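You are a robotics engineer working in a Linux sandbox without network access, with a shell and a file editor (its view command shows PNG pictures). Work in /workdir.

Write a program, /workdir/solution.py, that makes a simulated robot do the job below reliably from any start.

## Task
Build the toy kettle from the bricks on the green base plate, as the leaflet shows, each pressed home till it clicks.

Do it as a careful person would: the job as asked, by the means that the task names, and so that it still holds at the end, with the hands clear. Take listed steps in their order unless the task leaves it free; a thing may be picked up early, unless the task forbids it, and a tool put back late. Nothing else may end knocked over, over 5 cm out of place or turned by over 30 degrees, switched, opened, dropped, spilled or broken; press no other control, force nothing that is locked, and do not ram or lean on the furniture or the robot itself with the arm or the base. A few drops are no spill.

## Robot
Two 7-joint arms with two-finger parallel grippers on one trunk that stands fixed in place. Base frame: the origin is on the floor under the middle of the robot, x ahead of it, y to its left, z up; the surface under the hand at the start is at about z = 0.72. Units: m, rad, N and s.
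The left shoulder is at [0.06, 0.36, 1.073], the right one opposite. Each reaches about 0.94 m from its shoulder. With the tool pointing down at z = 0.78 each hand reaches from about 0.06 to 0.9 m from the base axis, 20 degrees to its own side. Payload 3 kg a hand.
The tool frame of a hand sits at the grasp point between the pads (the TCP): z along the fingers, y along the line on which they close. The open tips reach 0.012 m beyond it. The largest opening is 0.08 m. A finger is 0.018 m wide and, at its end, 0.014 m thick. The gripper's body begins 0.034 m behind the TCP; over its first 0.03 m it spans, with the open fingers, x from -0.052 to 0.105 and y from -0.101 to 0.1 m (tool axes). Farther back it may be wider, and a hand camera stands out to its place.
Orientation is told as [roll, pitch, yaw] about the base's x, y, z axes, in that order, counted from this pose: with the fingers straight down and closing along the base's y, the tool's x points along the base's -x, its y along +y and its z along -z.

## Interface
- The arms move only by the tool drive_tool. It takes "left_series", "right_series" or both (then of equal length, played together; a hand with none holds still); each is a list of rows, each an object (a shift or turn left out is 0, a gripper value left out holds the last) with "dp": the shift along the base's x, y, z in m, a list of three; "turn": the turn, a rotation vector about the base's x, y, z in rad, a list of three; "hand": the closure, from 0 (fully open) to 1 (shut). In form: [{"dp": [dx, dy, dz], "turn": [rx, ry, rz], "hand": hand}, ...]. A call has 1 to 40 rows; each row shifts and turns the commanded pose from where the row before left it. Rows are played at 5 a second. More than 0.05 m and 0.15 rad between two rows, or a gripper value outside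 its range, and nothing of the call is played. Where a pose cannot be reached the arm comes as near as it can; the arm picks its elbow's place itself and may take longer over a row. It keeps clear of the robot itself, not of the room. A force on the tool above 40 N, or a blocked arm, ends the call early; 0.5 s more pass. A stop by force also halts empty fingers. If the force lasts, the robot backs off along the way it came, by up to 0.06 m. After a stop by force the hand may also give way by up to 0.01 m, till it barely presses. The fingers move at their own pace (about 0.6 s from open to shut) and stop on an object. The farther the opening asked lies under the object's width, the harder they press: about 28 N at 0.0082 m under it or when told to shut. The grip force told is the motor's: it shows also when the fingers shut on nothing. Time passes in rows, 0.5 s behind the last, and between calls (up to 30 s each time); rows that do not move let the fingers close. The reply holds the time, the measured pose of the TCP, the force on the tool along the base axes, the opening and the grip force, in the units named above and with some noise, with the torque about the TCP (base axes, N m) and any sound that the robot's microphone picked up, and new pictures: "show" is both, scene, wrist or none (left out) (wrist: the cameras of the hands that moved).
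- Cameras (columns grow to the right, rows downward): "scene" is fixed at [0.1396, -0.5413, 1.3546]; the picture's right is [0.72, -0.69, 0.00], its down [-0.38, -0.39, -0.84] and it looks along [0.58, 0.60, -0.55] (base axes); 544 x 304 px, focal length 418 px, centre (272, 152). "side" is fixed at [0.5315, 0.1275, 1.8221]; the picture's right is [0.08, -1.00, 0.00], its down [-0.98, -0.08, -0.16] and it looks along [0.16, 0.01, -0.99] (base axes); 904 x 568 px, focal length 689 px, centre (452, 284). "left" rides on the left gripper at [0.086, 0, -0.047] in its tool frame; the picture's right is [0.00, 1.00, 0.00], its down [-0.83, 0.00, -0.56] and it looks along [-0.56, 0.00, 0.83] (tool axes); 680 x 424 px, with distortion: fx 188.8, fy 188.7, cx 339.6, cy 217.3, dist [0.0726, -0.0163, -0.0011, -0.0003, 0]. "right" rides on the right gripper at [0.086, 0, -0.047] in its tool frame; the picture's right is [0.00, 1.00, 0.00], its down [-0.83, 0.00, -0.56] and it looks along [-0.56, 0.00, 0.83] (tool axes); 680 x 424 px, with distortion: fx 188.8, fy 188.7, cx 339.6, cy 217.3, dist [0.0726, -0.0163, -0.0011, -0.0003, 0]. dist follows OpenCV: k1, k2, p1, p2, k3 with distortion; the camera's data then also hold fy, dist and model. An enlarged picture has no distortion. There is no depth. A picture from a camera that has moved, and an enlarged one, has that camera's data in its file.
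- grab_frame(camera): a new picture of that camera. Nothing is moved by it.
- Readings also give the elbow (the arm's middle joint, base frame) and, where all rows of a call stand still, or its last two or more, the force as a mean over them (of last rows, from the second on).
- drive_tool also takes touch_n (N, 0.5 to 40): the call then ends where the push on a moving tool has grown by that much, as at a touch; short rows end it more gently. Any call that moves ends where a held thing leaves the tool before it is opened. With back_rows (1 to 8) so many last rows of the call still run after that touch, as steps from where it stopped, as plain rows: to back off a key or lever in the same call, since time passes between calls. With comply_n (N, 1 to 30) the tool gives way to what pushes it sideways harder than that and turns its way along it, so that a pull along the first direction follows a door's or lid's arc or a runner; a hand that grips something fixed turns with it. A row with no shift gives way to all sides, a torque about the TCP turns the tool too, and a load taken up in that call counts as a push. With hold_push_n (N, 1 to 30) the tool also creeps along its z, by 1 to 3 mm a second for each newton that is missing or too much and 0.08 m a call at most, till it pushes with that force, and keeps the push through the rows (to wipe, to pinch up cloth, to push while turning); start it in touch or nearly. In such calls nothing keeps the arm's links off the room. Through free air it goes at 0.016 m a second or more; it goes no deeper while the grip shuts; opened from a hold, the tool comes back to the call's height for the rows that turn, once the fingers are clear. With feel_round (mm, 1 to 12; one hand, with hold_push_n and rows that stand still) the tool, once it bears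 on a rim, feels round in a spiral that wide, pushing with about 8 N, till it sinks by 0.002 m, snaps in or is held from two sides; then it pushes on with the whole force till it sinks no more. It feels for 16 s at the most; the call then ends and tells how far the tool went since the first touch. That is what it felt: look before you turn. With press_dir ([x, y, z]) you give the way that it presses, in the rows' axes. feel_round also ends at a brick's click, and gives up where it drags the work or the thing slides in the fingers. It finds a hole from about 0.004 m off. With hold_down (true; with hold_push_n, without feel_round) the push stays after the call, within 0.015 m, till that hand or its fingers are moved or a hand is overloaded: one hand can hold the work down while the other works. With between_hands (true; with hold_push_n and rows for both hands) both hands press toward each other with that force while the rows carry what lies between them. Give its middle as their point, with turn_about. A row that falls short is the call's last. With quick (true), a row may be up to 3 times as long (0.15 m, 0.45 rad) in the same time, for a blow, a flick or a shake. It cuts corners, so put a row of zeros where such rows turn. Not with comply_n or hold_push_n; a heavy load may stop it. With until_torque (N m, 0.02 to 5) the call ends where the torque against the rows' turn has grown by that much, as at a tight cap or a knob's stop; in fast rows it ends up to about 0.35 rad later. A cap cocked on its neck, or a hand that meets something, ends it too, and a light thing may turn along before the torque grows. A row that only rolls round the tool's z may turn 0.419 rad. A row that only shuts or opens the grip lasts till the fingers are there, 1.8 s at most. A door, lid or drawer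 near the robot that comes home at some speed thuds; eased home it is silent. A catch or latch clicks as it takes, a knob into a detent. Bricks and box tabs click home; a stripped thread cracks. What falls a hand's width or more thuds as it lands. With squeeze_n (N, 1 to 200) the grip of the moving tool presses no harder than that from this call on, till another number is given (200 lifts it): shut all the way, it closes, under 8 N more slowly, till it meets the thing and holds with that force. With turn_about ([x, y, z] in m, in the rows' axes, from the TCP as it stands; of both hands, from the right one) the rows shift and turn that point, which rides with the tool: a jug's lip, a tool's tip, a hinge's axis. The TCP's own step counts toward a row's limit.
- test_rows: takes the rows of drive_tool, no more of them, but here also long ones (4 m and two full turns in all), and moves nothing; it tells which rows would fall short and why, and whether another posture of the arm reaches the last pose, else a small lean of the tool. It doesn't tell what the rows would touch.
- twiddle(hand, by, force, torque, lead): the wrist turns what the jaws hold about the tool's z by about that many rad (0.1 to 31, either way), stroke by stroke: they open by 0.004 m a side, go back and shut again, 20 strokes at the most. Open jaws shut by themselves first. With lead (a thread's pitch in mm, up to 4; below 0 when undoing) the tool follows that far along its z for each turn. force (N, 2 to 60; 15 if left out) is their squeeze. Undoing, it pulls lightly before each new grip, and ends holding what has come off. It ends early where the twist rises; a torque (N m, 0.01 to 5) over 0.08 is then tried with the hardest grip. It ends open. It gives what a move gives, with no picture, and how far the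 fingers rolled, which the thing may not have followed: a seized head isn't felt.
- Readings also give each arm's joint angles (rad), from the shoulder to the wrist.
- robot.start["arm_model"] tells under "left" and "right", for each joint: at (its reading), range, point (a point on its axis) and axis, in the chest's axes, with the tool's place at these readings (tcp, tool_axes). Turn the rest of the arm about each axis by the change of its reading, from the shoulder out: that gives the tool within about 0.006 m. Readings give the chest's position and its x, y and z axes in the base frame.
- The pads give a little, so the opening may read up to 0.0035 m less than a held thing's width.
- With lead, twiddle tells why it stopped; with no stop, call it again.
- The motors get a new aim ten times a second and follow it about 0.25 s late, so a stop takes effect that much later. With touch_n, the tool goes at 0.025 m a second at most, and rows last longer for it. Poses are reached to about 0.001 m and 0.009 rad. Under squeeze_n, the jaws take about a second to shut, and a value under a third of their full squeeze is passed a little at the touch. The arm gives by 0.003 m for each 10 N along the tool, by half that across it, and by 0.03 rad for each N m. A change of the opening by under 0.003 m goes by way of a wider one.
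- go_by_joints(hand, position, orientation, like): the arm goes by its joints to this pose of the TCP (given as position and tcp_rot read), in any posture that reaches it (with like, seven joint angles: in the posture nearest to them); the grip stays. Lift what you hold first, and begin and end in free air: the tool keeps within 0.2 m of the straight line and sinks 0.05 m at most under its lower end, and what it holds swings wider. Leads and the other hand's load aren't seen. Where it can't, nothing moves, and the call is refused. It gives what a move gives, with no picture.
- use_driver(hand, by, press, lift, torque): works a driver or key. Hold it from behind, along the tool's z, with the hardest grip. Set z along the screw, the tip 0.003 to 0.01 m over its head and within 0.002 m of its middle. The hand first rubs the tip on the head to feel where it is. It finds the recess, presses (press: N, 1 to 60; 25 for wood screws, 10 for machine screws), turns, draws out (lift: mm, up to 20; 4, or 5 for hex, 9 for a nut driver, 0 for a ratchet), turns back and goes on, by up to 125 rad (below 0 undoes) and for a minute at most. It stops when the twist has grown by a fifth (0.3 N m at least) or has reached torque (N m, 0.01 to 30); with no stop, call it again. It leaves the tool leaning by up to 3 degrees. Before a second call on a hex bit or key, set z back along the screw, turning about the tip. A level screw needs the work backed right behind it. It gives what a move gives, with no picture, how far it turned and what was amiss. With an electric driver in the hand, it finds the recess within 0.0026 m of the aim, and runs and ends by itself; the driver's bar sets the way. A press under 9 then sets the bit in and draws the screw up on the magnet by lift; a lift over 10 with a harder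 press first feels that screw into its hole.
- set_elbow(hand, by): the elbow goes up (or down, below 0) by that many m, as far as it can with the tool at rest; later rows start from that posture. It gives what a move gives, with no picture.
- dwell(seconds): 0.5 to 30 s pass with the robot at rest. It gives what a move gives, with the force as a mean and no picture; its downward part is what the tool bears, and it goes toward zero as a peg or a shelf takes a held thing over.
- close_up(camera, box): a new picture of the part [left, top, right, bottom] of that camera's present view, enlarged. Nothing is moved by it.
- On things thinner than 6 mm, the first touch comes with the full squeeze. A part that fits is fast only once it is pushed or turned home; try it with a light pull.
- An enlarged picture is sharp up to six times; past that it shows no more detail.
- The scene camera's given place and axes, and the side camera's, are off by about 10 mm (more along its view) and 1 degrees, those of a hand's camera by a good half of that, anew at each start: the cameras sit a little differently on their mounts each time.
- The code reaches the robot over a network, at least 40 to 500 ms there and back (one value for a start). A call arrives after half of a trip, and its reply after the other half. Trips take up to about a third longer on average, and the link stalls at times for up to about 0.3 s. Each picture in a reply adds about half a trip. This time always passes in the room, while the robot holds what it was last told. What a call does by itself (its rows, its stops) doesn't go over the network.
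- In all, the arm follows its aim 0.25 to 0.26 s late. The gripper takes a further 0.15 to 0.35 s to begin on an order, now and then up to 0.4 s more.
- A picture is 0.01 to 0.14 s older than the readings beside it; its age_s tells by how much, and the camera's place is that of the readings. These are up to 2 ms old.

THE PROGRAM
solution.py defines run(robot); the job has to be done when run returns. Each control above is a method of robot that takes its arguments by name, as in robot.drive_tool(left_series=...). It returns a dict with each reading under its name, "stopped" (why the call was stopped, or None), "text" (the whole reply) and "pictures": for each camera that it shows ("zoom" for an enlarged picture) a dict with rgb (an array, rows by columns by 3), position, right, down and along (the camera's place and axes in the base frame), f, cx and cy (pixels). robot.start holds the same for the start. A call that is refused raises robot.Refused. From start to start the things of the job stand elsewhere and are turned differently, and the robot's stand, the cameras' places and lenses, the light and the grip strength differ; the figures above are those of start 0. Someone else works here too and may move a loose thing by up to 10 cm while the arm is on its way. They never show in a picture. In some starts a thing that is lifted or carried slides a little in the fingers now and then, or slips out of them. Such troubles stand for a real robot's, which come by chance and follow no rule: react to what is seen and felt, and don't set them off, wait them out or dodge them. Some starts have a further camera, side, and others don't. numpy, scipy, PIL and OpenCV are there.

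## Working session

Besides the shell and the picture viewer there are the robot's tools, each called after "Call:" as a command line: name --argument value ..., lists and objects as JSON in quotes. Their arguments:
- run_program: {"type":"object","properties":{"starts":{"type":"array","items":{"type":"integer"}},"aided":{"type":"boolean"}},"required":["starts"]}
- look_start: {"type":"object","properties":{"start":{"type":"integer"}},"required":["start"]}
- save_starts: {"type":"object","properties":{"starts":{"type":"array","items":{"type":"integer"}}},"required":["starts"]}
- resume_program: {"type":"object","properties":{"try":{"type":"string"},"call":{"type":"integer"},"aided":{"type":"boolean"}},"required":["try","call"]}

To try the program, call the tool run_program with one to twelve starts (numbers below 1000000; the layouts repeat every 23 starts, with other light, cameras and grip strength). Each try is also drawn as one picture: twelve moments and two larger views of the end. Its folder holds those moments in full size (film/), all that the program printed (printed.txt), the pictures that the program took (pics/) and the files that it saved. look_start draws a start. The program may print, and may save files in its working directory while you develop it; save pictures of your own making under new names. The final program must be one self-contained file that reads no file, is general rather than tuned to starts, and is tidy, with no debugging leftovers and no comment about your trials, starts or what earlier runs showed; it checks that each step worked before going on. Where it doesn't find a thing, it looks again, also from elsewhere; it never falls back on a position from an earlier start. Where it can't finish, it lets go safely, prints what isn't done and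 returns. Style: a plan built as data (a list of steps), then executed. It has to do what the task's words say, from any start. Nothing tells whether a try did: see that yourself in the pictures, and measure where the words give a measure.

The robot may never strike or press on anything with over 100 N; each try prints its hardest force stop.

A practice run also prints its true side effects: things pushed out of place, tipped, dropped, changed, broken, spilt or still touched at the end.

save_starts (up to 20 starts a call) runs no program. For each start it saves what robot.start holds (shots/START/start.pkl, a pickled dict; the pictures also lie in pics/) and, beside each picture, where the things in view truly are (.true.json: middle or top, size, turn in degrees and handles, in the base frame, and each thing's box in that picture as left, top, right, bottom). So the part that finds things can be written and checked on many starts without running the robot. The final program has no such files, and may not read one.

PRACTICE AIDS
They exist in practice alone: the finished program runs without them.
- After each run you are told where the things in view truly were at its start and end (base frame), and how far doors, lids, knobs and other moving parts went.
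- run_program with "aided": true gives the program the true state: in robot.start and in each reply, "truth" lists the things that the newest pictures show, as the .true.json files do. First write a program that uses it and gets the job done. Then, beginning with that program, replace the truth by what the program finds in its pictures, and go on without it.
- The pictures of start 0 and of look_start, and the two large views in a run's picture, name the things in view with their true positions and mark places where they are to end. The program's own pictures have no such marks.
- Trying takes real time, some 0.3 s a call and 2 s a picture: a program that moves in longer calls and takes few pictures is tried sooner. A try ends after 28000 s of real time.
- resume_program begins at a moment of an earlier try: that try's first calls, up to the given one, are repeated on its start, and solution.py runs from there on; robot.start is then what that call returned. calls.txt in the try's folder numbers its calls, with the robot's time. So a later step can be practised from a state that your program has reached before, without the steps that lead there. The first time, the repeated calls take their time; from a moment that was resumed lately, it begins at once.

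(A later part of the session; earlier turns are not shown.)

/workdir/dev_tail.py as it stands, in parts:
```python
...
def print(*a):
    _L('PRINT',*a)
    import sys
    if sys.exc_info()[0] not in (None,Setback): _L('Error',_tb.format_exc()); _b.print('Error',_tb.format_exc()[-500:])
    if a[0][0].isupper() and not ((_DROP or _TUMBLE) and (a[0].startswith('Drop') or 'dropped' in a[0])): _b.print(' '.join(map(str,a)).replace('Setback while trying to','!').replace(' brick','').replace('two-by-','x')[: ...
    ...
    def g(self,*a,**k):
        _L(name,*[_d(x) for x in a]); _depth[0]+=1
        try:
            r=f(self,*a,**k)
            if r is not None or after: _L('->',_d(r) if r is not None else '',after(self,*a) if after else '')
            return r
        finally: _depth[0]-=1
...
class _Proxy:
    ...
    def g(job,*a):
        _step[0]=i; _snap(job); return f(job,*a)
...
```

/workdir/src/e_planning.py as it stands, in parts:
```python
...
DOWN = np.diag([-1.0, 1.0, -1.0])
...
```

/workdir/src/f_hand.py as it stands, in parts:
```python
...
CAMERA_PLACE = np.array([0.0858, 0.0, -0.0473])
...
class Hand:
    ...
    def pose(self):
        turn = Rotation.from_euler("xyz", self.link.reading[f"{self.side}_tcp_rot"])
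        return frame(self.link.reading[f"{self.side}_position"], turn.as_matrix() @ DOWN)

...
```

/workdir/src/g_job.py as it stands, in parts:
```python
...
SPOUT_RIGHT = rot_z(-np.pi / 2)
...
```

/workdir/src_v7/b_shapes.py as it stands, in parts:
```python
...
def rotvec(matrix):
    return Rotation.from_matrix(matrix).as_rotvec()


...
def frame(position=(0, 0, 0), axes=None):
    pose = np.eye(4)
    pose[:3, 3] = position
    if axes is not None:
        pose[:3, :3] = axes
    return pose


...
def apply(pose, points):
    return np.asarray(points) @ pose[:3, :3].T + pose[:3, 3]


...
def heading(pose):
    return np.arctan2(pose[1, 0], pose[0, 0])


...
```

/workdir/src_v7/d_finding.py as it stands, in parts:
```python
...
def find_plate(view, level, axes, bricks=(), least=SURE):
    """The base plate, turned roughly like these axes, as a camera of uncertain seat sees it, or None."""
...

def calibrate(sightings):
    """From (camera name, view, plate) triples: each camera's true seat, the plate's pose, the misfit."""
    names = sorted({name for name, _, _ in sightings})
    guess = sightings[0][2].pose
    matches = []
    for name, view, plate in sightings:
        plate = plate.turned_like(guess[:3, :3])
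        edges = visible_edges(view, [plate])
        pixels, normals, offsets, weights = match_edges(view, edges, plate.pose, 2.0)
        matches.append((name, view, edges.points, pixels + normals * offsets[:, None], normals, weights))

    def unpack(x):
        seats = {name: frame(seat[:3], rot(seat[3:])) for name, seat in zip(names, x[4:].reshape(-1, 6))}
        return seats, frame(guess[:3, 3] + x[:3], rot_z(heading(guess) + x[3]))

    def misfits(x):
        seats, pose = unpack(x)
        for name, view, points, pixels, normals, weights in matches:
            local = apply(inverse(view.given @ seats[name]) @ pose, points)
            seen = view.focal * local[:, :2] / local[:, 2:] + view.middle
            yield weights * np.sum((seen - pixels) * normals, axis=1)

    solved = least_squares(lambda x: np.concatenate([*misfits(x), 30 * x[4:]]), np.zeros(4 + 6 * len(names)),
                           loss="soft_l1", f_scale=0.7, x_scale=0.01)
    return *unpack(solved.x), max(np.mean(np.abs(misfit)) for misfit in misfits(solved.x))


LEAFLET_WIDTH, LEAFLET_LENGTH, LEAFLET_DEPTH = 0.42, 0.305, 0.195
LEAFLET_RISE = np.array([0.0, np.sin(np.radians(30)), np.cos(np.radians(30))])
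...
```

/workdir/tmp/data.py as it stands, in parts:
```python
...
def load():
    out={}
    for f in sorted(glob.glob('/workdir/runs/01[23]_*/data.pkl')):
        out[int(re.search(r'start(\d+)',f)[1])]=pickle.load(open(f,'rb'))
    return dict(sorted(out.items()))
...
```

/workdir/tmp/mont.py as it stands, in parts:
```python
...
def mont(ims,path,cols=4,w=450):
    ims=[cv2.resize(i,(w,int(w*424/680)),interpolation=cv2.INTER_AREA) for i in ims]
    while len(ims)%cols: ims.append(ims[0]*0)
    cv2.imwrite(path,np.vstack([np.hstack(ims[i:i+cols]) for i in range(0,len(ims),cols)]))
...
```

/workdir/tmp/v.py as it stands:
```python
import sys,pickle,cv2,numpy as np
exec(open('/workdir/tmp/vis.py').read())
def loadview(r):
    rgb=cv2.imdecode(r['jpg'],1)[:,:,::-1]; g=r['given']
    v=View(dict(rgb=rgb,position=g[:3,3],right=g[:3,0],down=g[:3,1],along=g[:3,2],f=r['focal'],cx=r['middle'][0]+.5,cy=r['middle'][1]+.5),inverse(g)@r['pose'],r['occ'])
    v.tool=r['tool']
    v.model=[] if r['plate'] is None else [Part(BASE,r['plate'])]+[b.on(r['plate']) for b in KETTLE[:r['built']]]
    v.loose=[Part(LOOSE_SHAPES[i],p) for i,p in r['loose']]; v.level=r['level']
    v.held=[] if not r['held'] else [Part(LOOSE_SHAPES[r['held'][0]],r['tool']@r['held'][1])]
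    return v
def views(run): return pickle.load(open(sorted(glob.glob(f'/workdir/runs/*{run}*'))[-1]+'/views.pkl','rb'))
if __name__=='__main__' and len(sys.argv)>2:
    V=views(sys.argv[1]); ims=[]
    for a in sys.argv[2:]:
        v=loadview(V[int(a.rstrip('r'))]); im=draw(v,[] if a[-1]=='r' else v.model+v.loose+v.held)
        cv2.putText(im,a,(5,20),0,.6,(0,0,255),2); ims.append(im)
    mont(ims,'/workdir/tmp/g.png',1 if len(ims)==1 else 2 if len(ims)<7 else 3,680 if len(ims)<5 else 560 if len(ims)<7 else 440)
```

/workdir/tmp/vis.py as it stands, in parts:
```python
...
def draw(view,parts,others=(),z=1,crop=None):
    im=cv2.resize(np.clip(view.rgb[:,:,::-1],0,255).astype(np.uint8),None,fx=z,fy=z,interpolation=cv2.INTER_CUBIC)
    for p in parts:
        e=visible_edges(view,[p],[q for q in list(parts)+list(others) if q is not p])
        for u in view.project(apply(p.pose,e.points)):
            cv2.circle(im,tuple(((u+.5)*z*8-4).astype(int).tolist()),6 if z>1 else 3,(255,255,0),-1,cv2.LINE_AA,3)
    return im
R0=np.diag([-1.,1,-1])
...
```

Call:
run_program --starts '[1,5,6,11,15,18,19,22]'

```text
start 1: the program ran to its end; ended at 335 s after 153 calls; force stops 1, the hardest at 40 N; side effects: none; picture: runs/036_start1/film.png
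truly, at the start (base frame, m): green base plate middle [0.748, 0.081, 0.725], turned -125.0 degrees; red two-by-six brick middle [0.658, -0.236, 0.732], turned -56.0 degrees; red two-by-eight brick middle [0.743, 0.408, 0.732], turned -101.0 degrees; white two-by-two brick middle [0.744, -0.071, 0.732], turned 106.0 degrees; red two-by-two sloped brick middle [0.914, 0.39, 0.732], turned -57.0 degrees; red two-by-two sloped brick middle [0.814, 0.231, 0.732], turned 122.0 degrees; red two-by-two sloped brick middle [0.824, 0.397, 0.732], turned -103.0 degrees; yellow two-by-two building plate middle [0.708, -0.135, 0.725], turned -85.0 degrees; blue one-by-two brick middle [0.642, 0.373, 0.732], turned 97.0 degrees; blue one-by-two brick middle [0.687, 0.464, 0.732], turned 80.0 degrees; blue two-by-four arch brick middle [0.89, -0.079, 0.732], turned -78.0 degrees; yellow two-by-two building plate middle [0.666, 0.275, 0.725], turned 90.0 degrees
truly, at the end (base frame, m): green base plate middle [0.747, 0.08, 0.725], turned -125.0 degrees; red two-by-six brick middle [0.756, 0.093, 0.738], turned -125.0 degrees; red two-by-eight brick middle [0.743, 0.408, 0.732], turned -101.0 degrees; white two-by-two brick middle [0.654, -0.015, 0.732], turned 113.0 degrees; red two-by-two sloped brick middle [0.811, 0.315, 0.732], turned -68.0 degrees; red two-by-two sloped brick middle [0.814, 0.231, 0.732], turned 122.0 degrees; red two-by-two sloped brick middle [0.824, 0.397, 0.732], turned -103.0 degrees; yellow two-by-two building plate middle [0.68, -0.074, 0.725], turned -67.0 degrees; blue one-by-two brick middle [0.642, 0.373, 0.732], turned 97.0 degrees; blue one-by-two brick middle [0.687, 0.464, 0.732], turned 80.0 degrees; blue two-by-four arch brick middle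 [0.642, 0.133, 0.732], turned -67.0 degrees; yellow two-by-two building plate middle [0.698, 0.311, 0.725], turned 92.0 degrees
Pushed yellow xtwo plate to [0.7  0.31] r0.927
The kettle is built.

start 5: the program ran to its end; ended at 790 s after 362 calls; force stops 1, the hardest at 41 N; side effects: none; picture: runs/036_start5/film.png
truly, at the start (base frame, m): green base plate middle [0.818, 0.097, 0.725], turned -86.0 degrees; red two-by-six brick middle [0.671, -0.204, 0.732], turned -56.0 degrees; red two-by-eight brick middle [0.748, 0.36, 0.732], turned -76.0 degrees; white two-by-two brick middle [0.821, -0.144, 0.732], turned 102.0 degrees; red two-by-two sloped brick middle [0.927, 0.319, 0.732], turned -115.0 degrees; red two-by-two sloped brick middle [0.854, 0.297, 0.732], turned 109.0 degrees; red two-by-two sloped brick middle [0.845, 0.373, 0.732], turned -63.0 degrees; yellow two-by-two building plate middle [0.646, 0.004, 0.725], turned -105.0 degrees; blue one-by-two brick middle [0.694, 0.345, 0.732], turned 93.0 degrees; blue one-by-two brick middle [0.715, 0.483, 0.732], turned 80.0 degrees; blue two-by-four arch brick middle [0.711, -0.017, 0.732], turned -73.0 degrees; yellow two-by-two building plate middle [0.671, 0.19, 0.725], turned 122.0 degrees
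truly, at the end (base frame, m): green base plate middle [0.76, 0.116, 0.725], turned -86.0 degrees; red two-by-six brick middle [0.759, 0.132, 0.738], turned -86.0 degrees; red two-by-eight brick middle [0.63, 0.39, 0.732], turned -90.0 degrees; white two-by-two brick middle [0.654, 0.076, 0.732], turned 113.0 degrees; red two-by-two sloped brick middle [0.775, 0.361, 0.732], turned -112.0 degrees; red two-by-two sloped brick middle [0.808, 0.301, 0.732], turned 113.0 degrees; red two-by-two sloped brick middle [0.845, 0.373, 0.732], turned -63.0 degrees; yellow two-by-two building plate middle [0.646, 0.004, 0.725], turned -105.0 degrees; blue one-by-two brick middle [0.694, 0.345, 0.732], turned 93.0 degrees; blue one-by-two brick middle [0.715, 0.483, 0.732], turned 80.0 degrees; blue two-by-four arch brick middle [0.712, -0.045, 0.732], turned -67.0 degrees; yellow two-by-two building plate middle [0.671, 0.19, 0.725], turned 122.0 degrees
Pushed red sloped to [1.   0.31] r0.946
! bring the parts and the plate within reach: the white xtwo is not where it was
The kettle is built.

start 6: the program ran to its end; ended at 400 s after 211 calls; force stops 0; side effects: none; picture: runs/036_start6/film.png
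truly, at the start (base frame, m): green base plate middle [0.808, 0.105, 0.725], turned -63.0 degrees; red two-by-six brick middle [0.763, -0.285, 0.732], turned -53.0 degrees; red two-by-eight brick middle [0.775, 0.331, 0.732], turned -91.0 degrees; white two-by-two brick middle [0.749, -0.136, 0.732], turned 115.0 degrees; red two-by-two sloped brick middle [0.88, 0.332, 0.732], turned -89.0 degrees; red two-by-two sloped brick middle [0.91, 0.262, 0.732], turned 90.0 degrees; red two-by-two sloped brick middle [0.724, 0.388, 0.732], turned -72.0 degrees; yellow two-by-two building plate middle [0.682, -0.128, 0.725], turned -83.0 degrees; blue one-by-two brick middle [0.686, 0.238, 0.732], turned 84.0 degrees; blue one-by-two brick middle [0.752, 0.459, 0.732], turned 110.0 degrees; blue two-by-four arch brick middle [0.724, -0.04, 0.732], turned -85.0 degrees; yellow two-by-two building plate middle [0.646, 0.305, 0.725], turned 76.0 degrees
truly, at the end (base frame, m): green base plate middle [0.736, 0.126, 0.725], turned -66.0 degrees; red two-by-six brick middle [0.73, 0.141, 0.738], turned -66.0 degrees; red two-by-eight brick middle [0.775, 0.331, 0.732], turned -91.0 degrees; white two-by-two brick middle [0.653, -0.061, 0.732], turned 112.0 degrees; red two-by-two sloped brick middle [0.809, 0.481, 0.732], turned -45.0 degrees; red two-by-two sloped brick middle [0.628, 0.285, 0.732], turned 90.0 degrees; red two-by-two sloped brick middle [0.711, 0.404, 0.732], turned -113.0 degrees; yellow two-by-two building plate middle [0.682, -0.128, 0.725], turned -83.0 degrees; blue one-by-two brick middle [0.676, 0.24, 0.732], turned 67.0 degrees; blue one-by-two brick middle [0.752, 0.459, 0.732], turned 110.0 degrees; blue two-by-four arch brick middle [0.724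, -0.04, 0.732], turned -85.0 degrees; yellow two-by-two building plate middle [0.681, 0.344, 0.725], turned 75.0 degrees
Pushed yellow xtwo plate to [0.68 0.34] r0.939
The kettle is built.

start 11: the program ran to its end; ended at 320 s after 158 calls; force stops 0; side effects: none; picture: runs/036_start11/film.png
truly, at the start (base frame, m): green base plate middle [0.782, 0.086, 0.725], turned -70.0 degrees; red two-by-six brick middle [0.802, -0.246, 0.732], turned -91.0 degrees; red two-by-eight brick middle [0.735, 0.398, 0.732], turned -91.0 degrees; white two-by-two brick middle [0.848, -0.103, 0.732], turned 96.0 degrees; red two-by-two sloped brick middle [0.925, 0.392, 0.732], turned -59.0 degrees; red two-by-two sloped brick middle [0.801, 0.245, 0.732], turned 103.0 degrees; red two-by-two sloped brick middle [0.81, 0.404, 0.732], turned -112.0 degrees; yellow two-by-two building plate middle [0.696, -0.141, 0.725], turned -81.0 degrees; blue one-by-two brick middle [0.676, 0.348, 0.732], turned 120.0 degrees; blue one-by-two brick middle [0.657, 0.441, 0.732], turned 122.0 degrees; blue two-by-four arch brick middle [0.757, -0.09, 0.732], turned -105.0 degrees; yellow two-by-two building plate middle [0.727, 0.284, 0.725], turned 126.0 degrees
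truly, at the end (base frame, m): green base plate middle [0.782, 0.086, 0.725], turned -70.0 degrees; red two-by-six brick middle [0.802, -0.246, 0.732], turned -91.0 degrees; red two-by-eight brick middle [0.735, 0.398, 0.732], turned -91.0 degrees; white two-by-two brick middle [0.848, -0.103, 0.732], turned 96.0 degrees; red two-by-two sloped brick middle [0.925, 0.392, 0.732], turned -59.0 degrees; red two-by-two sloped brick middle [0.801, 0.245, 0.732], turned 103.0 degrees; red two-by-two sloped brick middle [0.81, 0.404, 0.732], turned -112.0 degrees; yellow two-by-two building plate middle [0.696, -0.141, 0.725], turned -81.0 degrees; blue one-by-two brick middle [0.676, 0.348, 0.732], turned 120.0 degrees; blue one-by-two brick middle [0.657, 0.441, 0.732], turned 122.0 degrees; blue two-by-four arch brick middle [0.757, -0.09, 0.732], turned -105.0 degrees; yellow two-by-two building plate middle [0.727, 0.284, 0.725], turned 126.0 degrees
! calibrate the hand cameras on the base plate: the views of the base plate disagree
! calibrate the hand cameras on the base plate: the views of the base plate disagree
! calibrate the hand cameras on the base plate: the views of the base plate disagree
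! calibrate the hand cameras on the base plate: the views of the base plate disagree
! calibrate the hand cameras on the base plate: the views of the base plate disagree
! calibrate the hand cameras on the base plate: the views of the base plate disagree
! calibrate the hand cameras on the base plate: the views of the base plate disagree
! calibrate the hand cameras on the base plate: the views of the base plate disagree
Not done: calibrate the hand cameras on the base plate; locate the leaflet; find the loose parts; push; bring

start 15: the program ran to its end; ended at 529 s after 240 calls; force stops 0; side effects: none; picture: runs/036_start15/film.png
truly, at the start (base frame, m): green base plate middle [0.78, 0.089, 0.725], turned -88.0 degrees; red two-by-six brick middle [0.773, -0.243, 0.732], turned -82.0 degrees; red two-by-eight brick middle [0.768, 0.368, 0.732], turned -87.0 degrees; white two-by-two brick middle [0.864, -0.034, 0.732], turned 81.0 degrees; red two-by-two sloped brick middle [0.849, 0.436, 0.732], turned -87.0 degrees; red two-by-two sloped brick middle [0.913, 0.279, 0.732], turned 115.0 degrees; red two-by-two sloped brick middle [0.794, 0.269, 0.732], turned -73.0 degrees; yellow two-by-two building plate middle [0.63, 0.008, 0.725], turned -106.0 degrees; blue one-by-two brick middle [0.642, 0.366, 0.732], turned 105.0 degrees; blue one-by-two brick middle [0.67, 0.421, 0.732], turned 96.0 degrees; blue two-by-four arch brick middle [0.751, -0.119, 0.732], turned -77.0 degrees; yellow two-by-two building plate middle [0.665, 0.295, 0.725], turned 83.0 degrees
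truly, at the end (base frame, m): green base plate middle [0.749, 0.1, 0.725], turned -88.0 degrees; red two-by-six brick middle [0.748, 0.116, 0.738], turned -88.0 degrees; red two-by-eight brick middle [0.735, 0.405, 0.732], turned -90.0 degrees; white two-by-two brick middle [0.65, 0.074, 0.732], turned 90.0 degrees; red two-by-two sloped brick middle [0.809, 0.439, 0.732], turned -92.0 degrees; red two-by-two sloped brick middle [0.807, 0.344, 0.732], turned 135.0 degrees; red two-by-two sloped brick middle [0.794, 0.269, 0.732], turned -73.0 degrees; yellow two-by-two building plate middle [0.63, 0.008, 0.725], turned -106.0 degrees; blue one-by-two brick middle [0.642, 0.366, 0.732], turned 105.0 degrees; blue one-by-two brick middle [0.67, 0.421, 0.732], turned 96.0 degrees; blue two-by-four arch brick middle [0.699, -0.073, 0.732], turned -68.0 degrees; yellow two-by-two building plate middle [0.665, 0.295, 0.725], turned 83.0 degrees
Pushed white xtwo to [ 0.91 -0.06] r0.944
The kettle is built.

start 18: the program ran to its end; ended at 415 s after 189 calls; force stops 0; side effects: none; picture: runs/036_start18/film.png
truly, at the start (base frame, m): green base plate middle [0.746, 0.114, 0.725], turned -92.0 degrees; red two-by-six brick middle [0.787, -0.251, 0.732], turned -57.0 degrees; red two-by-eight brick middle [0.768, 0.336, 0.732], turned -88.0 degrees; white two-by-two brick middle [0.786, -0.054, 0.732], turned 101.0 degrees; red two-by-two sloped brick middle [0.921, 0.403, 0.732], turned -77.0 degrees; red two-by-two sloped brick middle [0.867, 0.252, 0.732], turned 118.0 degrees; red two-by-two sloped brick middle [0.838, 0.319, 0.732], turned -72.0 degrees; yellow two-by-two building plate middle [0.743, -0.136, 0.725], turned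 -71.0 degrees; blue one-by-two brick middle [0.673, 0.371, 0.732], turned 103.0 degrees; blue one-by-two brick middle [0.702, 0.444, 0.732], turned 128.0 degrees; blue two-by-four arch brick middle [0.63, -0.087, 0.732], turned -72.0 degrees; yellow two-by-two building plate middle [0.654, 0.312, 0.725], turned 109.0 degrees
truly, at the end (base frame, m): green base plate middle [0.747, 0.113, 0.725], turned -92.0 degrees; red two-by-six brick middle [0.747, 0.129, 0.738], turned 88.0 degrees; red two-by-eight brick middle [0.751, 0.39, 0.732], turned -113.0 degrees; white two-by-two brick middle [0.654, 0.0, 0.732], turned 112.0 degrees; red two-by-two sloped brick middle [0.738, 0.27, 0.732], turned -112.0 degrees; red two-by-two sloped brick middle [0.811, 0.24, 0.732], turned 90.0 degrees; red two-by-two sloped brick middle [0.838, 0.319, 0.732], turned -72.0 degrees; yellow two-by-two building plate middle [0.702, -0.06, 0.725], turned -68.0 degrees; blue one-by-two brick middle [0.673, 0.371, 0.732], turned 103.0 degrees; blue one-by-two brick middle [0.702, 0.444, 0.732], turned 128.0 degrees; blue two-by-four arch brick middle [0.63, -0.087, 0.732], turned -72.0 degrees; yellow two-by-two building plate middle [0.654, 0.312, 0.725], turned 109.0 degrees
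Pushed red sloped to [0.98 0.41] r0.925
The kettle is built.

start 19: the program ran to its end; ended at 491 s after 248 calls; force stops 1, the hardest at 40 N; side effects: none; picture: runs/036_start19/film.png
truly, at the start (base frame, m): green base plate middle [0.777, 0.09, 0.725], turned -60.0 degrees; red two-by-six brick middle [0.759, -0.288, 0.732], turned -71.0 degrees; red two-by-eight brick middle [0.753, 0.306, 0.732], turned -87.0 degrees; white two-by-two brick middle [0.864, -0.116, 0.732], turned 86.0 degrees; red two-by-two sloped brick middle [0.938, 0.415, 0.732], turned -89.0 degrees; red two-by-two sloped brick middle [0.816, 0.229, 0.732], turned 89.0 degrees; red two-by-two sloped brick middle [0.82, 0.359, 0.732], turned -70.0 degrees; yellow two-by-two building plate middle [0.692, -0.038, 0.725], turned -75.0 degrees; blue one-by-two brick middle [0.698, 0.343, 0.732], turned 80.0 degrees; blue one-by-two brick middle [0.634, 0.351, 0.732], turned 68.0 degrees; blue two-by-four arch brick middle [0.768, -0.091, 0.732], turned -103.0 degrees; yellow two-by-two building plate middle [0.623, 0.282, 0.725], turned 89.0 degrees
truly, at the end (base frame, m): green base plate middle [0.728, 0.107, 0.725], turned -62.0 degrees; red two-by-six brick middle [0.72, 0.121, 0.738], turned -62.0 degrees; red two-by-eight brick middle [0.737, 0.479, 0.732], turned -135.0 degrees; white two-by-two brick middle [0.647, 0.065, 0.732], turned 81.0 degrees; red two-by-two sloped brick middle [0.807, 0.435, 0.732], turned -68.0 degrees; red two-by-two sloped brick middle [0.816, 0.229, 0.732], turned 89.0 degrees; red two-by-two sloped brick middle [0.82, 0.359, 0.732], turned -70.0 degrees; yellow two-by-two building plate middle [0.692, -0.038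, 0.725], turned -75.0 degrees; blue one-by-two brick middle [0.698, 0.343, 0.732], turned 80.0 degrees; blue one-by-two brick middle [0.634, 0.351, 0.732], turned 68.0 degrees; blue two-by-four arch brick middle [0.629, -0.015, 0.732], turned -90.0 degrees; yellow two-by-two building plate middle [0.623, 0.282, 0.725], turned 89.0 degrees
! push: the part slipped out of the fingers
Pushed red sloped to [0.99 0.42] r0.931
! bring the parts and the plate within reach: the part slipped out of the fingers
! bring the parts and the plate within reach: the red sloped lies otherwise than it seemed
The kettle is built.

start 22: the program ran to its end; ended at 373 s after 186 calls; force stops 1, the hardest at 40 N; side effects: none; picture: runs/036_start22/film.png
truly, at the start (base frame, m): green base plate middle [0.754, 0.096, 0.725], turned -66.0 degrees; red two-by-six brick middle [0.766, -0.268, 0.732], turned -61.0 degrees; red two-by-eight brick middle [0.761, 0.369, 0.732], turned -90.0 degrees; white two-by-two brick middle [0.847, -0.11, 0.732], turned 69.0 degrees; red two-by-two sloped brick middle [0.934, 0.382, 0.732], turned -111.0 degrees; red two-by-two sloped brick middle [0.842, 0.241, 0.732], turned 97.0 degrees; red two-by-two sloped brick middle [0.844, 0.388, 0.732], turned -75.0 degrees; yellow two-by-two building plate middle [0.708, -0.157, 0.725], turned -68.0 degrees; blue one-by-two brick middle [0.626, 0.288, 0.732], turned 58.0 degrees; blue one-by-two brick middle [0.714, 0.486, 0.732], turned 65.0 degrees; blue two-by-four arch brick middle [0.746, -0.086, 0.732], turned -105.0 degrees; yellow two-by-two building plate middle [0.689, 0.316, 0.725], turned 77.0 degrees
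truly, at the end (base frame, m): green base plate middle [0.754, 0.097, 0.725], turned -66.0 degrees; red two-by-six brick middle [0.747, 0.111, 0.738], turned 114.0 degrees; red two-by-eight brick middle [0.762, 0.468, 0.732], turned -90.0 degrees; white two-by-two brick middle [0.663, 0.03, 0.732], turned 67.0 degrees; red two-by-two sloped brick middle [0.808, 0.315, 0.732], turned -112.0 degrees; red two-by-two sloped brick middle [0.809, 0.24, 0.732], turned 90.0 degrees; red two-by-two sloped brick middle [0.844, 0.388, 0.732], turned -75.0 degrees; yellow two-by-two building plate middle [0.665, -0.12, 0.725], turned -68.0 degrees; blue one-by-two brick middle [0.626, 0.288, 0.732], turned 58.0 degrees; blue one-by-two brick middle [0.714, 0.486, 0.732], turned 65.0 degrees; blue two-by-four arch brick middle [0.711, -0.045, 0.732], turned 180.0 degrees; yellow two-by-two building plate middle [0.689, 0.316, 0.725], turned 77.0 degrees
! push: the red xeight is not where it was
Not pushed
The kettle is built.
```

```bash
cd /workdir; W=170 ./L 036_start11 | head -50; cat > tmp/t53.py <<'E'
exec(open('/workdir/tmp/v.py').read().split("if __name__")[0])
V=views(sys.argv[1]); S=[]; ims=[]
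for r in V[1:8]:
    v=loadview(r); v.pose=v.given; seen=find_plate(v,0.72,SPOUT_RIGHT,least=0.3); print(r['side'],seen and (seen.pose[:3,3]*1e3,np.degrees(heading(seen.pose)),seen.quality))
    if seen and seen.quality>=.7: S.append((r['side'],v,seen))
    ims.append(draw(v,[seen] if seen else []))
mont(ims,'/workdir/tmp/g.png',3,440)
print(calibrate(S)[1:])
for i in range(len(S)): print(i,calibrate(S[:i]+S[i+1:])[2])
E
python tmp/t53.py 036_start11
```

```text
#0 SNAP 0 step 0
#0 calibrate_cameras
#0 sight_plate
#1 . r 12 [659.9 -390.1 938.9] err [-0.1 -0.1 -1.1] [0. 0. 0.] F [0.1, -0.1, 0.2] o80.0 
#2 . l 8 [679.8 299.4 970.] err [-0.2 -0.6 0.] [0. 0. 0.] F [-0.1, 0.5, -1.1] o80.1 
#3 look left v0 f287
#3 -> <green base pla [781.72 78.88 725.03] -69.5 q0.63> 
#4 . l 1 [679.9 300.3 970.1] err [-0.1 0.3 0.1] [0. 0. 0.] F [0.4, 0.2, 0.3] o80.1 
#4 tuck_elbow [735.31 62.31 876.39] -160.0
#5 -> 0.16
#6 . l 9 [735. 62.7 875.6] err [-0.31 0.39 -0.79] [0.21 0.26 -0.12] F [-0.4, -0.3, -0.5] o80.1 
#7 look left v1 f682
#8 . l 14 [701.8 108.6 884.8] err [-0.4 0.15 0.67] [-0.24 0.05 0.26] F [0.0, 0.5, 0.0] o80.1 
#9 look left v2 f502
#10 . l 13 [782.8 127.9 876.2] err [0.82 -0.24 -0.19] [-0.06 -0.11 -0.13] F [0.3, 0.2, 0.0] o80.1 
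#11 look left v3 f475
#12 . l 9 [787.8 122.6 876.4] err [-0.4 -0.2 0.01] [0.2 -0.04 0.13] F [-0.1, -0.1, 0.9] o80.1 
#13 look left v4 f518
#14 . l 15 [767.6 183.5 849.1] err [-0.1 -0.8 -0.5] [0.15 -0.12 -0.14] F [-0.3, 0.6, -0.4] o80.1 
#15 look left v5 f581
#16 . l 17 [659.7 389.7 939.6] err [-0.3 -0.3 -0.4] [0.11 0. 0.11] F [0.6, 0.8, 0.2] o80.1 
#17 . r 1 [659.6 -390. 939.8] err [-0.4 0. -0.2] [0. 0. 0.] F [-1.3, 1.6, 0.7] o80.0 
#17 tuck_elbow [717.92 32.05 876.33] -140.0
#18 -> 0.06
#19 . r 13 [717. 31.4 876.1] err [-0.92 -0.65 -0.23] [-0.11 0.13 -0.06] F [0.1, -0.6, -0.4] o80.0 
#20 look right v6 f644
#21 . r 11 [733.3 -0.8 875.9] err [0.67 -0.39 -0.43] [0.02 -0.11 0.21] F [-0.7, 0.3, -0.5] o80.0 
#22 look right v7 f538
#22 PRINT Setback while trying to calibrate the hand cameras on the base plate: the views of the base plate disagree
#22 recover
#22 SNAP 22 step 0
#22 calibrate_cameras
#22 sight_plate
#23 . r 17 [659.8 -390.4 939.2] err [-0.2 -0.4 -0.8] [-0. -0.17 -0.11] F [0.0, 0.4, 0.4] o80.0 
#24 . l 1 [660.1 389.9 939.5] err [0.1 -0.1 -0.5] [0.11 0. 0.11] F [0.3, 0.2, -0.6] o80.1 
#24 tuck_elbow [680. 300. 970.] 180.0
#25 -> 0.06
#26 . l 5 [680.1 300.1 969.9] err [0.1 0.1 -0.1] [0.11 0.11 0.11] F [0.3, 0.1, 0.1] o80.1 
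#27 look left v8 f287
#27 -> <green base pla [781.74 78.99 725.02] -69.5 q0.63> 
#28 . l 9 [735.4 63.3 876.1] err [0.06 0.87 -0.29] [0.15 -0.07 -0.] F [1.0, 0.0, -0.1] o80.1 
#29 look left v9 f676
#30 . l 14 [702.2 107.5 883.7] err [-0.03 -1.05 -0.43] [-0.24 -0.03 0.18] F [0.1, 0.7, -0.4] o80.1 
#31 look left v10 f500
#32 . l 13 [782.3 128.7 877.] err [0.29 0.44 0.61] [0.17 0.23 -0.3] F [-0.3, -0.1, -1.0] o80.1 
#33 look left v11 f480
#34 . l 9 [787.7 123. 876.5] err [-0.53 0.09 0.11] [-0.24 -0.08 0.18] F [0.2, 0.0, 0.6] o80.1 
#35 look left v12 f518
#36 . l 15 [768. 184.8 849.] err [0.27 0.39 -0.6] [-0.01 -0.01 0.04] F [-0.4, 0.8, -0.2] o80.1 
#37 look left v13 f581
left (array([783.13,  80.42, 726.58]), np.float64(-69.50099994527187), np.float32(0.9466396))
left (array([779.44,  80.64, 726.07]), np.float64(-69.5954936720132), np.float32(0.9124064))
left (array([775.74,  86.42, 726.56]), np.float64(-69.53620106993291), np.float32(0.8163775))
left (array([778.08,  90.7 , 726.41]), np.float64(-69.50753948821674), np.float32(0.8195171))
left (array([777.75,  87.86, 728.04]), np.float64(-69.5557173985531), np.float32(0.9297093))
right (array([781.5 ,  78.87, 706.95]), np.float64(-69.06185603357245), np.float32(0.94683594))
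right (array([789.04,  80.84, 706.74]), np.float64(-69.05899818714786), np.float32(0.95236266))
(array([[ 0.35,  0.94,  0.  ,  0.78],
       [-0.94,  0.35,  0.  ,  0.09],
       [ 0.  ,  0.  ,  1.  ,  0.72],
       [ 0.  ,  0.  ,  0.  ,  1.  ]]), np.float64(1.304090162867631))
0 1.165486311295855
1 1.0975912586590193
2 1.0804013938389914
3 1.2665829034881049
4 1.2755646736973756
5 0.5009121169370139
6 0.500910900881178
```

View /workdir/tmp/g.png

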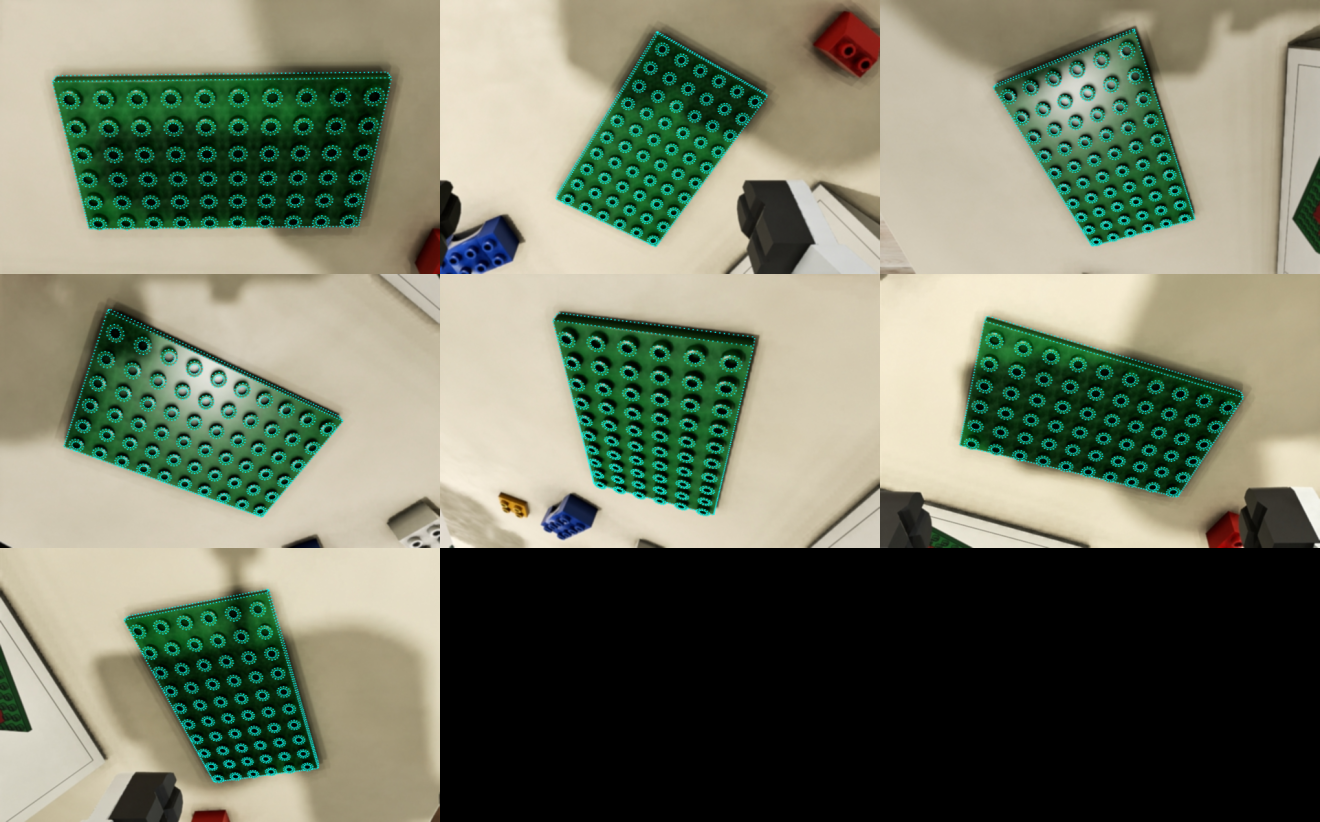

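```bash
cd /workdir && sed -n 1,75p src/c_vision.py; cat > tmp/t54.py <<'E'
exec(open('/workdir/tmp/v.py').read().split("if __name__")[0])
import inspect
src=open('/workdir/src/d_finding.py').read(); src=src[src.index('def calibrate'):src.index('LEAFLET_WIDTH,')]
exec(src.replace('max(np.mean(np.abs(misfit)) for misfit in misfits(solved.x))','np.array([np.mean(np.abs(misfit)) for misfit in misfits(solved.x)])'))
out={}
for d in sorted(glob.glob('/workdir/runs/03[0346]*')):
    if not glob.glob(d+'/views.pkl'): continue
    V=pickle.load(open(d+'/views.pkl','rb')); S=[]
    for r in V[1:8]:
        v=loadview(r); v.pose=v.given; seen=find_plate(v,0.72,SPOUT_RIGHT,least=0.7)
        if seen: S.append((r['side'],v,seen))
    seats,pose,m=calibrate(S); print(d[14:],m,*[np.r_[seats[k][:3,3]*1e3,np.degrees(rotvec(seats[k][:3,:3]))].round(1) for k in seats],flush=True)
E
python tmp/t54.py
```

```text
# ---------------------------------------------------------------------------- seeing

HUES = {"red": (0, 16), "yellow": (39, 17), "green": (135, 40), "blue": (225, 28)}


class View:
    """An undistorted picture with its camera and the maps that the fits read."""

    def __init__(self, picture, correction=np.eye(4), occluders=()):
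        axes = np.column_stack([picture[key] for key in ("right", "down", "along")])
        self.given = frame(picture["position"], Rotation.from_matrix(axes).as_matrix())
        self.pose = self.given @ correction
        self.focal, self.middle = picture["f"], np.array([picture["cx"], picture["cy"]]) - 0.5
        self.occluders = occluders
        rgb = cv2.GaussianBlur(picture["rgb"].astype(np.float32), (0, 0), 0.7)
        self.size = np.array(rgb.shape[1::-1])
        coarse = rgb[::4, ::4].reshape(-1, 3)
        pale = (coarse.min(axis=1) > 0.6 * coarse.max(axis=1)) & (coarse.max(axis=1) < 250)
        tint = np.median(coarse[pale] / (coarse[pale].mean(axis=1, keepdims=True) + 1), axis=0) \
            if pale.sum() > 200 else np.ones(3)
        self.rgb = rgb
        hue, saturation, value = cv2.split(cv2.cvtColor((rgb / tint).astype(np.float32), cv2.COLOR_RGB2HSV))
        saturation = saturation * value / (value + 6)
        self.colours = {}
        for colour, (middle, width) in HUES.items():
            off = np.abs((hue - middle + 180) % 360 - 180)
            least = 0.30 if colour == "yellow" else 0.18
            self.colours[colour] = ((1 - ramp(off, width, width + 6))
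                                    * ramp(saturation, least, least + 0.25)).astype(np.float32)
        self.colours["white"] = np.clip(1 - sum(self.colours.values()), 0, 1)

    @property
    def eye(self):
        return self.pose[:3, 3]

    def project(self, points):
        local = apply(inverse(self.pose), points)
        return self.focal * local[..., :2] / np.maximum(local[..., 2:], 1e-3) + self.middle

    def rays(self, pixels):
        flat = (np.asarray(pixels, float) - self.middle) / self.focal
        return np.concatenate([flat, np.ones_like(flat[..., :1])], axis=-1) @ self.pose[:3, :3].T

    def on_level(self, pixels, height):
        rays = self.rays(pixels)
        return self.eye + rays * ((height - self.eye[2]) / np.minimum(rays[..., 2:], -1e-3))

    def scale(self, point):
        """Pixels to the metre at a point."""
        return self.focal / max(apply(inverse(self.pose), point)[2], 1e-3)

    def contains(self, pixels, margin=2):
        return np.all((pixels >= margin) & (pixels < self.size - 1 - margin), axis=-1)

    def sample(self, image, pixels):
        pixels = np.ascontiguousarray(pixels, dtype=np.float32)
        return cv2.remap(image, pixels, None, cv2.INTER_LINEAR, borderMode=cv2.BORDER_REPLICATE)

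    def silhouette(self, points, grow=0):
        mask = np.zeros(self.size[::-1], np.uint8)
        points = points[apply(inverse(self.pose), points)[:, 2] > 0.015]
        if len(points) < 3:
            return mask.astype(bool)
        hull = cv2.convexHull((self.project(points) * 8).round().astype(np.int32))
        cv2.fillConvexPoly(mask, hull, 1, shift=3)
        if grow:
            cv2.polylines(mask, [hull], True, 1, 2 * grow + 1, shift=3)
        return mask.astype(bool)

    def share(self, part):
        """How much of a part's outline is filled with its colour."""
        mask = self.silhouette(part.hull)
        return self.colours[part.shape.colour][mask].sum() / max(mask.sum(), 1)

    def shows(self, part, share, others=()):
030_start88 [0.35 0.3  0.48 0.43 0.47 0.34 0.37] [ 1.6 -3.4  0.3  0.6  0.1 -0.1] [-3.6 -2.2 -3.6 -0.1  0.3  0. ]
030_start89 [0.42 0.32 0.44 0.58 0.53 0.55 0.5 ] [ 7.3 -0.6 -4.5  0.  -0.7  0.1] [ 4.6  3.2  0.7 -0.2  0.2  0.3]
030_start90 [0.28 0.27 0.33 0.42 0.33 0.29 0.27] [ 2.9  1.9 -1.2  0.  -0.1 -0. ] [ 2.4  0.1  0.9 -0.1  0.1 -0.5]
030_start91 [0.33 0.38 0.58 0.44 0.51 0.5  0.47] [ 1.5 -5.1 -5.4 -0.2 -0.1 -0.5] [ -1.1  -3.1 -15.    0.4  -0.3   0.8]
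030_start92 [0.27 0.27 0.33 0.41 0.38 0.35 0.3 ] [-0.9  3.2 -6.3 -0.5  0.2  0.2] [-5.  -2.6  1.1  0.4 -0.   0.2]
030_start93 [0.38 0.3  0.39 0.35 0.45 0.39 0.51] [ 4.5 -0.8 -1.4 -0.5 -0.2  0.1] [ 0.3  1.2  0.6 -0.  -0.1 -0.5]
030_start94 [0.4  0.36 0.43 0.51 0.53 0.31 0.28] [ 5.2 -3.  -9.8 -0.1 -0.4 -0.3] [-4.1 -3.5 11.1  0.1 -0.2  0. ]
030_start95 [0.36 0.36 0.48 0.41 0.47 0.31 0.34] [-2.2 -0.6  3.4  0.2  0.4 -0.5] [ 1.9 -1.5 -8.2  0.1  0.5  0.6]
030_start96 [0.32 0.3  0.4  0.57 0.3  0.33 0.29] [ -0.6  -3.2 -11.   -0.2  -0.   -0.1] [ 8.5  4.3 -4.6  0.2 -0.2  0. ]
030_start97 [0.49 0.37 0.39 0.6  0.66 0.28 0.25] [ 1.6 -2.3 -3.7  0.4 -0.3 -0.4] [-0.5 -5.6  7.5 -0.7 -0.3  0.5]
030_start98 [0.3  0.38 0.38 0.39 0.54 0.33 0.33] [ 0.9  2.6  5.6  0.5  0.5 -0.5] [ 4.8  0.4  0.8 -0.   0.2 -0.4]
033_start110 [0.53 0.49 0.35 0.43 0.33 0.62 0.52] [-1.8  2.1  8.7  0.1  0.4 -0.6] [-1.7  6.3 11.2 -0.3  0.8 -0.6]
033_start120 [0.27 0.26 0.43 0.42 0.37 0.31 0.27] [ 3.  -1.  -2.6 -0.3  0.3  0.2] [-1.5 -2.4  3.2  0.1  0.4  0.4]
034_start123 [0.28 0.32 0.4  0.38 0.49 0.35 0.39] [-6.5 -0.6 -4.7  0.1  0.2 -0.2] [ 2.2  2.6  1.1  0.  -0.5  0.5]
034_start124 [0.29 0.3  0.35 0.51 0.41 0.4  0.44] [-0.2 -2.9 -1.7 -0.9 -0.   0. ] [-1.3 -0.5  6.7  0.8 -0.6  0.3]
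034_start125 [0.25 0.31 0.48 0.4  0.34 0.26 0.27] [-5.7 -2.8  3.1 -0.1  0.6  0.3] [ 0.6  2.8 -4.9  0.1  0.1  0.3]
034_start126 [0.27 0.32 0.38 0.42 0.34 0.31 0.34] [ 4.6  3.6 -0.7  0.9  0.1  0.4] [ 4.5  1.4  2.3 -0.2 -0.6 -0.2]
034_start127 [0.27 0.24 0.29 0.38 0.32 0.27 0.28] [ 1.8 -1.8  4.5  0.4 -0.1  0. ] [ 8.8  2.2  6.3 -0.1  0.7  0.1]
034_start128 [0.41 0.31 0.5  0.6  0.37 0.37] [-1.8 -2.9 -0.9 -0.2 -0.3 -0.2] [ 1.1  1.1 -7.2  0.4  0.1 -0.7]
034_start129 [0.29 0.31 0.31 0.41 0.41 0.34 0.32] [ 2.4 -3.9 -6.3  0.1 -0.1 -0.4] [-1.6 -3.8  1.7 -0.2 -0.1 -0.3]
034_start130 [0.43 0.29 0.41 0.44 0.45 0.33 0.28] [ 1.1  2.8 13.8 -0.5  0.6  0.2] [-0.9 -4.2 -5.1 -0.3  0.1 -0.6]
034_start131 [0.25 0.25 0.37 0.4  0.29 0.3  0.26] [ 0.7 -2.1 -1.2 -0.3  0.  -0.1] [ 2.5 -0.8 -1.7  0.1 -0.   0. ]
034_start132 [0.29 0.35 0.45 0.37 0.34 0.35 0.34] [-0.4  0.9  7.1  0.2 -0.   0.2] [-0.6 -2.9 -4.9  0.1 -0.2  0.1]
034_start133 [0.42 0.47 0.5  0.42 0.49 0.33 0.28] [ 5.6 -7.2  4.9  0.7  0.   0.7] [  0.6  -0.8 -10.6   0.2  -0.4  -0.3]
034_start134 [0.33 0.32 0.43 0.42 0.41 0.32 0.33] [  0.9   2.4 -10.2   0.2   0.    0.4] [-3.5  2.8  3.2 -0.4  0.1 -0.2]
036_start1 [0.35 0.28 0.43 0.37 0.41 0.29 0.32] [ 0.2 -1.6  2.5  0.1  0.7 -0.1] [ 0.1  2.9 -4.7 -0.1  0.2  0.3]
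036_start11 [0.37 0.45 0.73 0.44 0.46 1.3  0.89] [ 5.8 -3.6  5.7 -0.1  0.  -0.1] [ 7.   4.9 -5.4 -1.6 -0.3 -0.3]
036_start15 [0.31 0.27 0.36 0.46 0.41 0.36 0.32] [ -2.9  -3.8 -12.5  -0.1   0.1   0.1] [ 2.7  0.3 -6.6 -0.1 -0.7 -0.8]
036_start18 [0.47 0.41 0.47 0.54 0.52 0.27 0.28] [-4.6  1.2 12.  -0.2  0.5 -0.2] [ 2.7  4.4  1.  -0.2 -0.1 -0.6]
036_start19 [0.36 0.29 0.49 0.44 0.5  0.27 0.31] [ 0.9 -2.5 -0.8  0.1 -0.1 -0.2] [-0.8  2.9 -5.5  0.1  0.5  0.1]
036_start22 [0.28 0.29 0.43 0.4  0.34 0.3  0.32] [ 1.4 -3.1 -0.2 -0.1  0.2 -0.1] [-1.8  1.5 15.8  0.2 -0.1 -0. ]
036_start5 [0.29 0.25 0.41 0.43 0.32 0.39 0.31] [ 1.2 -2.   2.3  0.2  0.   0.1] [ -0.    2.4 -14.4  -0.3  -0.6  -0.1]
036_start6 [0.3  0.3  0.38 0.43 0.41 0.31 0.3 ] [-0.4 -1.  10.9 -0.3 -0.1 -0.1] [ 0.1  4.  11.8  0.3  0.6 -0. ]
```

```bash
cd /workdir && ls runs/036_start11/pics | head -12; ls shots | head -40 | tr '\n' ' '; cat > tmp/t55.py <<'E'
exec(open('/workdir/tmp/v.py').read().split("if __name__")[0])
import re,json
for s in (11,5,1):
    S=pickle.load(open(f'/workdir/shots/{s}/start.pkl','rb'))
    for side in ('left','right'):
        T=frame(S[side+'_position'],Rotation.from_euler('xyz',S[side+'_tcp_rot']).as_matrix()@DOWN); L=S['pictures'][side]
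        R=T[:3,:3].T@np.column_stack([L[k] for k in ('right','down','along')]); R0=np.array([[0,1,0],[-.829,0,-.559],[-.559,0,.829]]).T
        print(s,side,T[:3,3],S[side+'_tcp_rot'],(L['position']-apply(T,CAMERA_PLACE))*1e3,np.degrees(rotvec(R0.T@R)),L['f'],L['cx'],L['cy'],L.get('age_s'),S['chest position'],np.round(S['chest axes'],3).tolist())
for run in ('036_start11','036_start5'):
    V=views(run); L=open(glob.glob(f'/workdir/runs/{run}')[0]+'/log.txt').read().split('\n'); n=0
    for i,l in enumerate(L[:45]):
        m=re.search(r'look (\w+) v(\d+)',l)
        if m:
            p=np.array(re.search(r'\[(.*?)\] err',L[i-1])[1].split(),float); print(run,m[1],V[int(m[2])]['tool'][:3,3]*1e3-p)
E
python tmp/t55.py
```

```text
000_left.json
000_left.png
000_right.json
000_right.png
000_scene.json
000_scene.png
000_side.json
000_side.png
004_zoom.json
004_zoom.png
009_zoom.json
009_zoom.png
0 1 10 11 12 13 14 15 16 17 18 19 2 20 21 22 23 24 25 26 27 3 4 5 6 7 8 9 11 left [0.5  0.42 1.  ] [0.0, 0.0, 0.0] [0.7 0.8 0.4] [-0.25 -0.07 -0.04] 188.8 339.6 217.3 0.019 [-0.0001, -0.0001, 1.0731] [[1.0, 0.0, 0.0], [0.0, 1.0, 0.0], [0.0, 0.0, 1.0]]
11 right [ 0.54 -0.04  0.98] [0.0, 0.0, 0.0] [-2.9  0.  -1.2] [-0.28 -0.07 -0.04] 188.8 339.6 217.3 0.031 [-0.0001, -0.0001, 1.0731] [[1.0, 0.0, 0.0], [0.0, 1.0, 0.0], [0.0, 0.0, 1.0]]
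5 left [0.5  0.43 1.01] [0.0, 0.0, 0.0] [-0.2  1.   0.3] [-0.26 -0.06 -0.  ] 188.8 339.6 217.3 0.088 [0.0, -0.0, 1.0728] [[1.0, 0.0, 0.0], [0.0, 1.0, 0.0], [0.0, 0.0, 1.0]]
5 right [ 0.66 -0.12  1.05] [0.0, 0.0, 0.0] [-0.5 -0.2  0.7] [-0.27 -0.07  0.01] 188.8 339.6 217.3 0.091 [0.0, -0.0, 1.0728] [[1.0, 0.0, 0.0], [0.0, 1.0, 0.0], [0.0, 0.0, 1.0]]
1 left [0.45 0.29 1.05] [0.0, 0.0, 0.0] [-0.3  0.9  0.3] [-0.26 -0.11 -0.02] 188.8 339.6 217.3 0.09 [-0.0, 0.0, 1.0729] [[1.0, 0.0, 0.0], [0.0, 1.0, 0.0], [0.0, 0.0, 1.0]]
1 right [ 0.48 -0.05  1.01] [0.0, 0.0, 0.0] [-0.7 -0.5  0.5] [-0.28 -0.12 -0.04] 188.8 339.6 217.3 0.089 [-0.0, 0.0, 1.0729] [[1.0, 0.0, 0.0], [0.0, 1.0, 0.0], [0.0, 0.0, 1.0]]
036_start11 left [-0.38 -0.07 -0.06]
036_start11 left [-0.24  0.27  0.14]
036_start11 left [-0.16  0.19 -0.16]
036_start11 left [-0.17 -0.01  0.3 ]
036_start11 left [ 0.05  0.03 -0.08]
036_start11 left [0.05 0.18 0.4 ]
036_start11 right [ 0.72 -1.61 -0.13]
036_start11 right [ 2.55 -2.12  0.51]
036_start11 left [-0.18  0.33 -0.14]
036_start11 left [-0.32  0.05 -0.35]
036_start11 left [-0.5  -0.05 -0.06]
036_start5 left [-0.18  0.17 -0.27]
036_start5 left [ 0.05  0.   -0.08]
036_start5 left [ 0.06 -0.09 -0.01]
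036_start5 left [-0.11 -0.05  0.42]
036_start5 left [ 0.16 -0.02  0.2 ]
036_start5 left [-0.1  -0.15 -0.1 ]
036_start5 right [-0.13 -0.4  -0.2 ]
036_start5 right [-0.03 -0.11 -0.23]
036_start5 right [-0.24 -0.32 -0.39]
036_start5 left [-0.04  0.28  0.16]
036_start5 left [-0.02 -0.26 -0.12]
```

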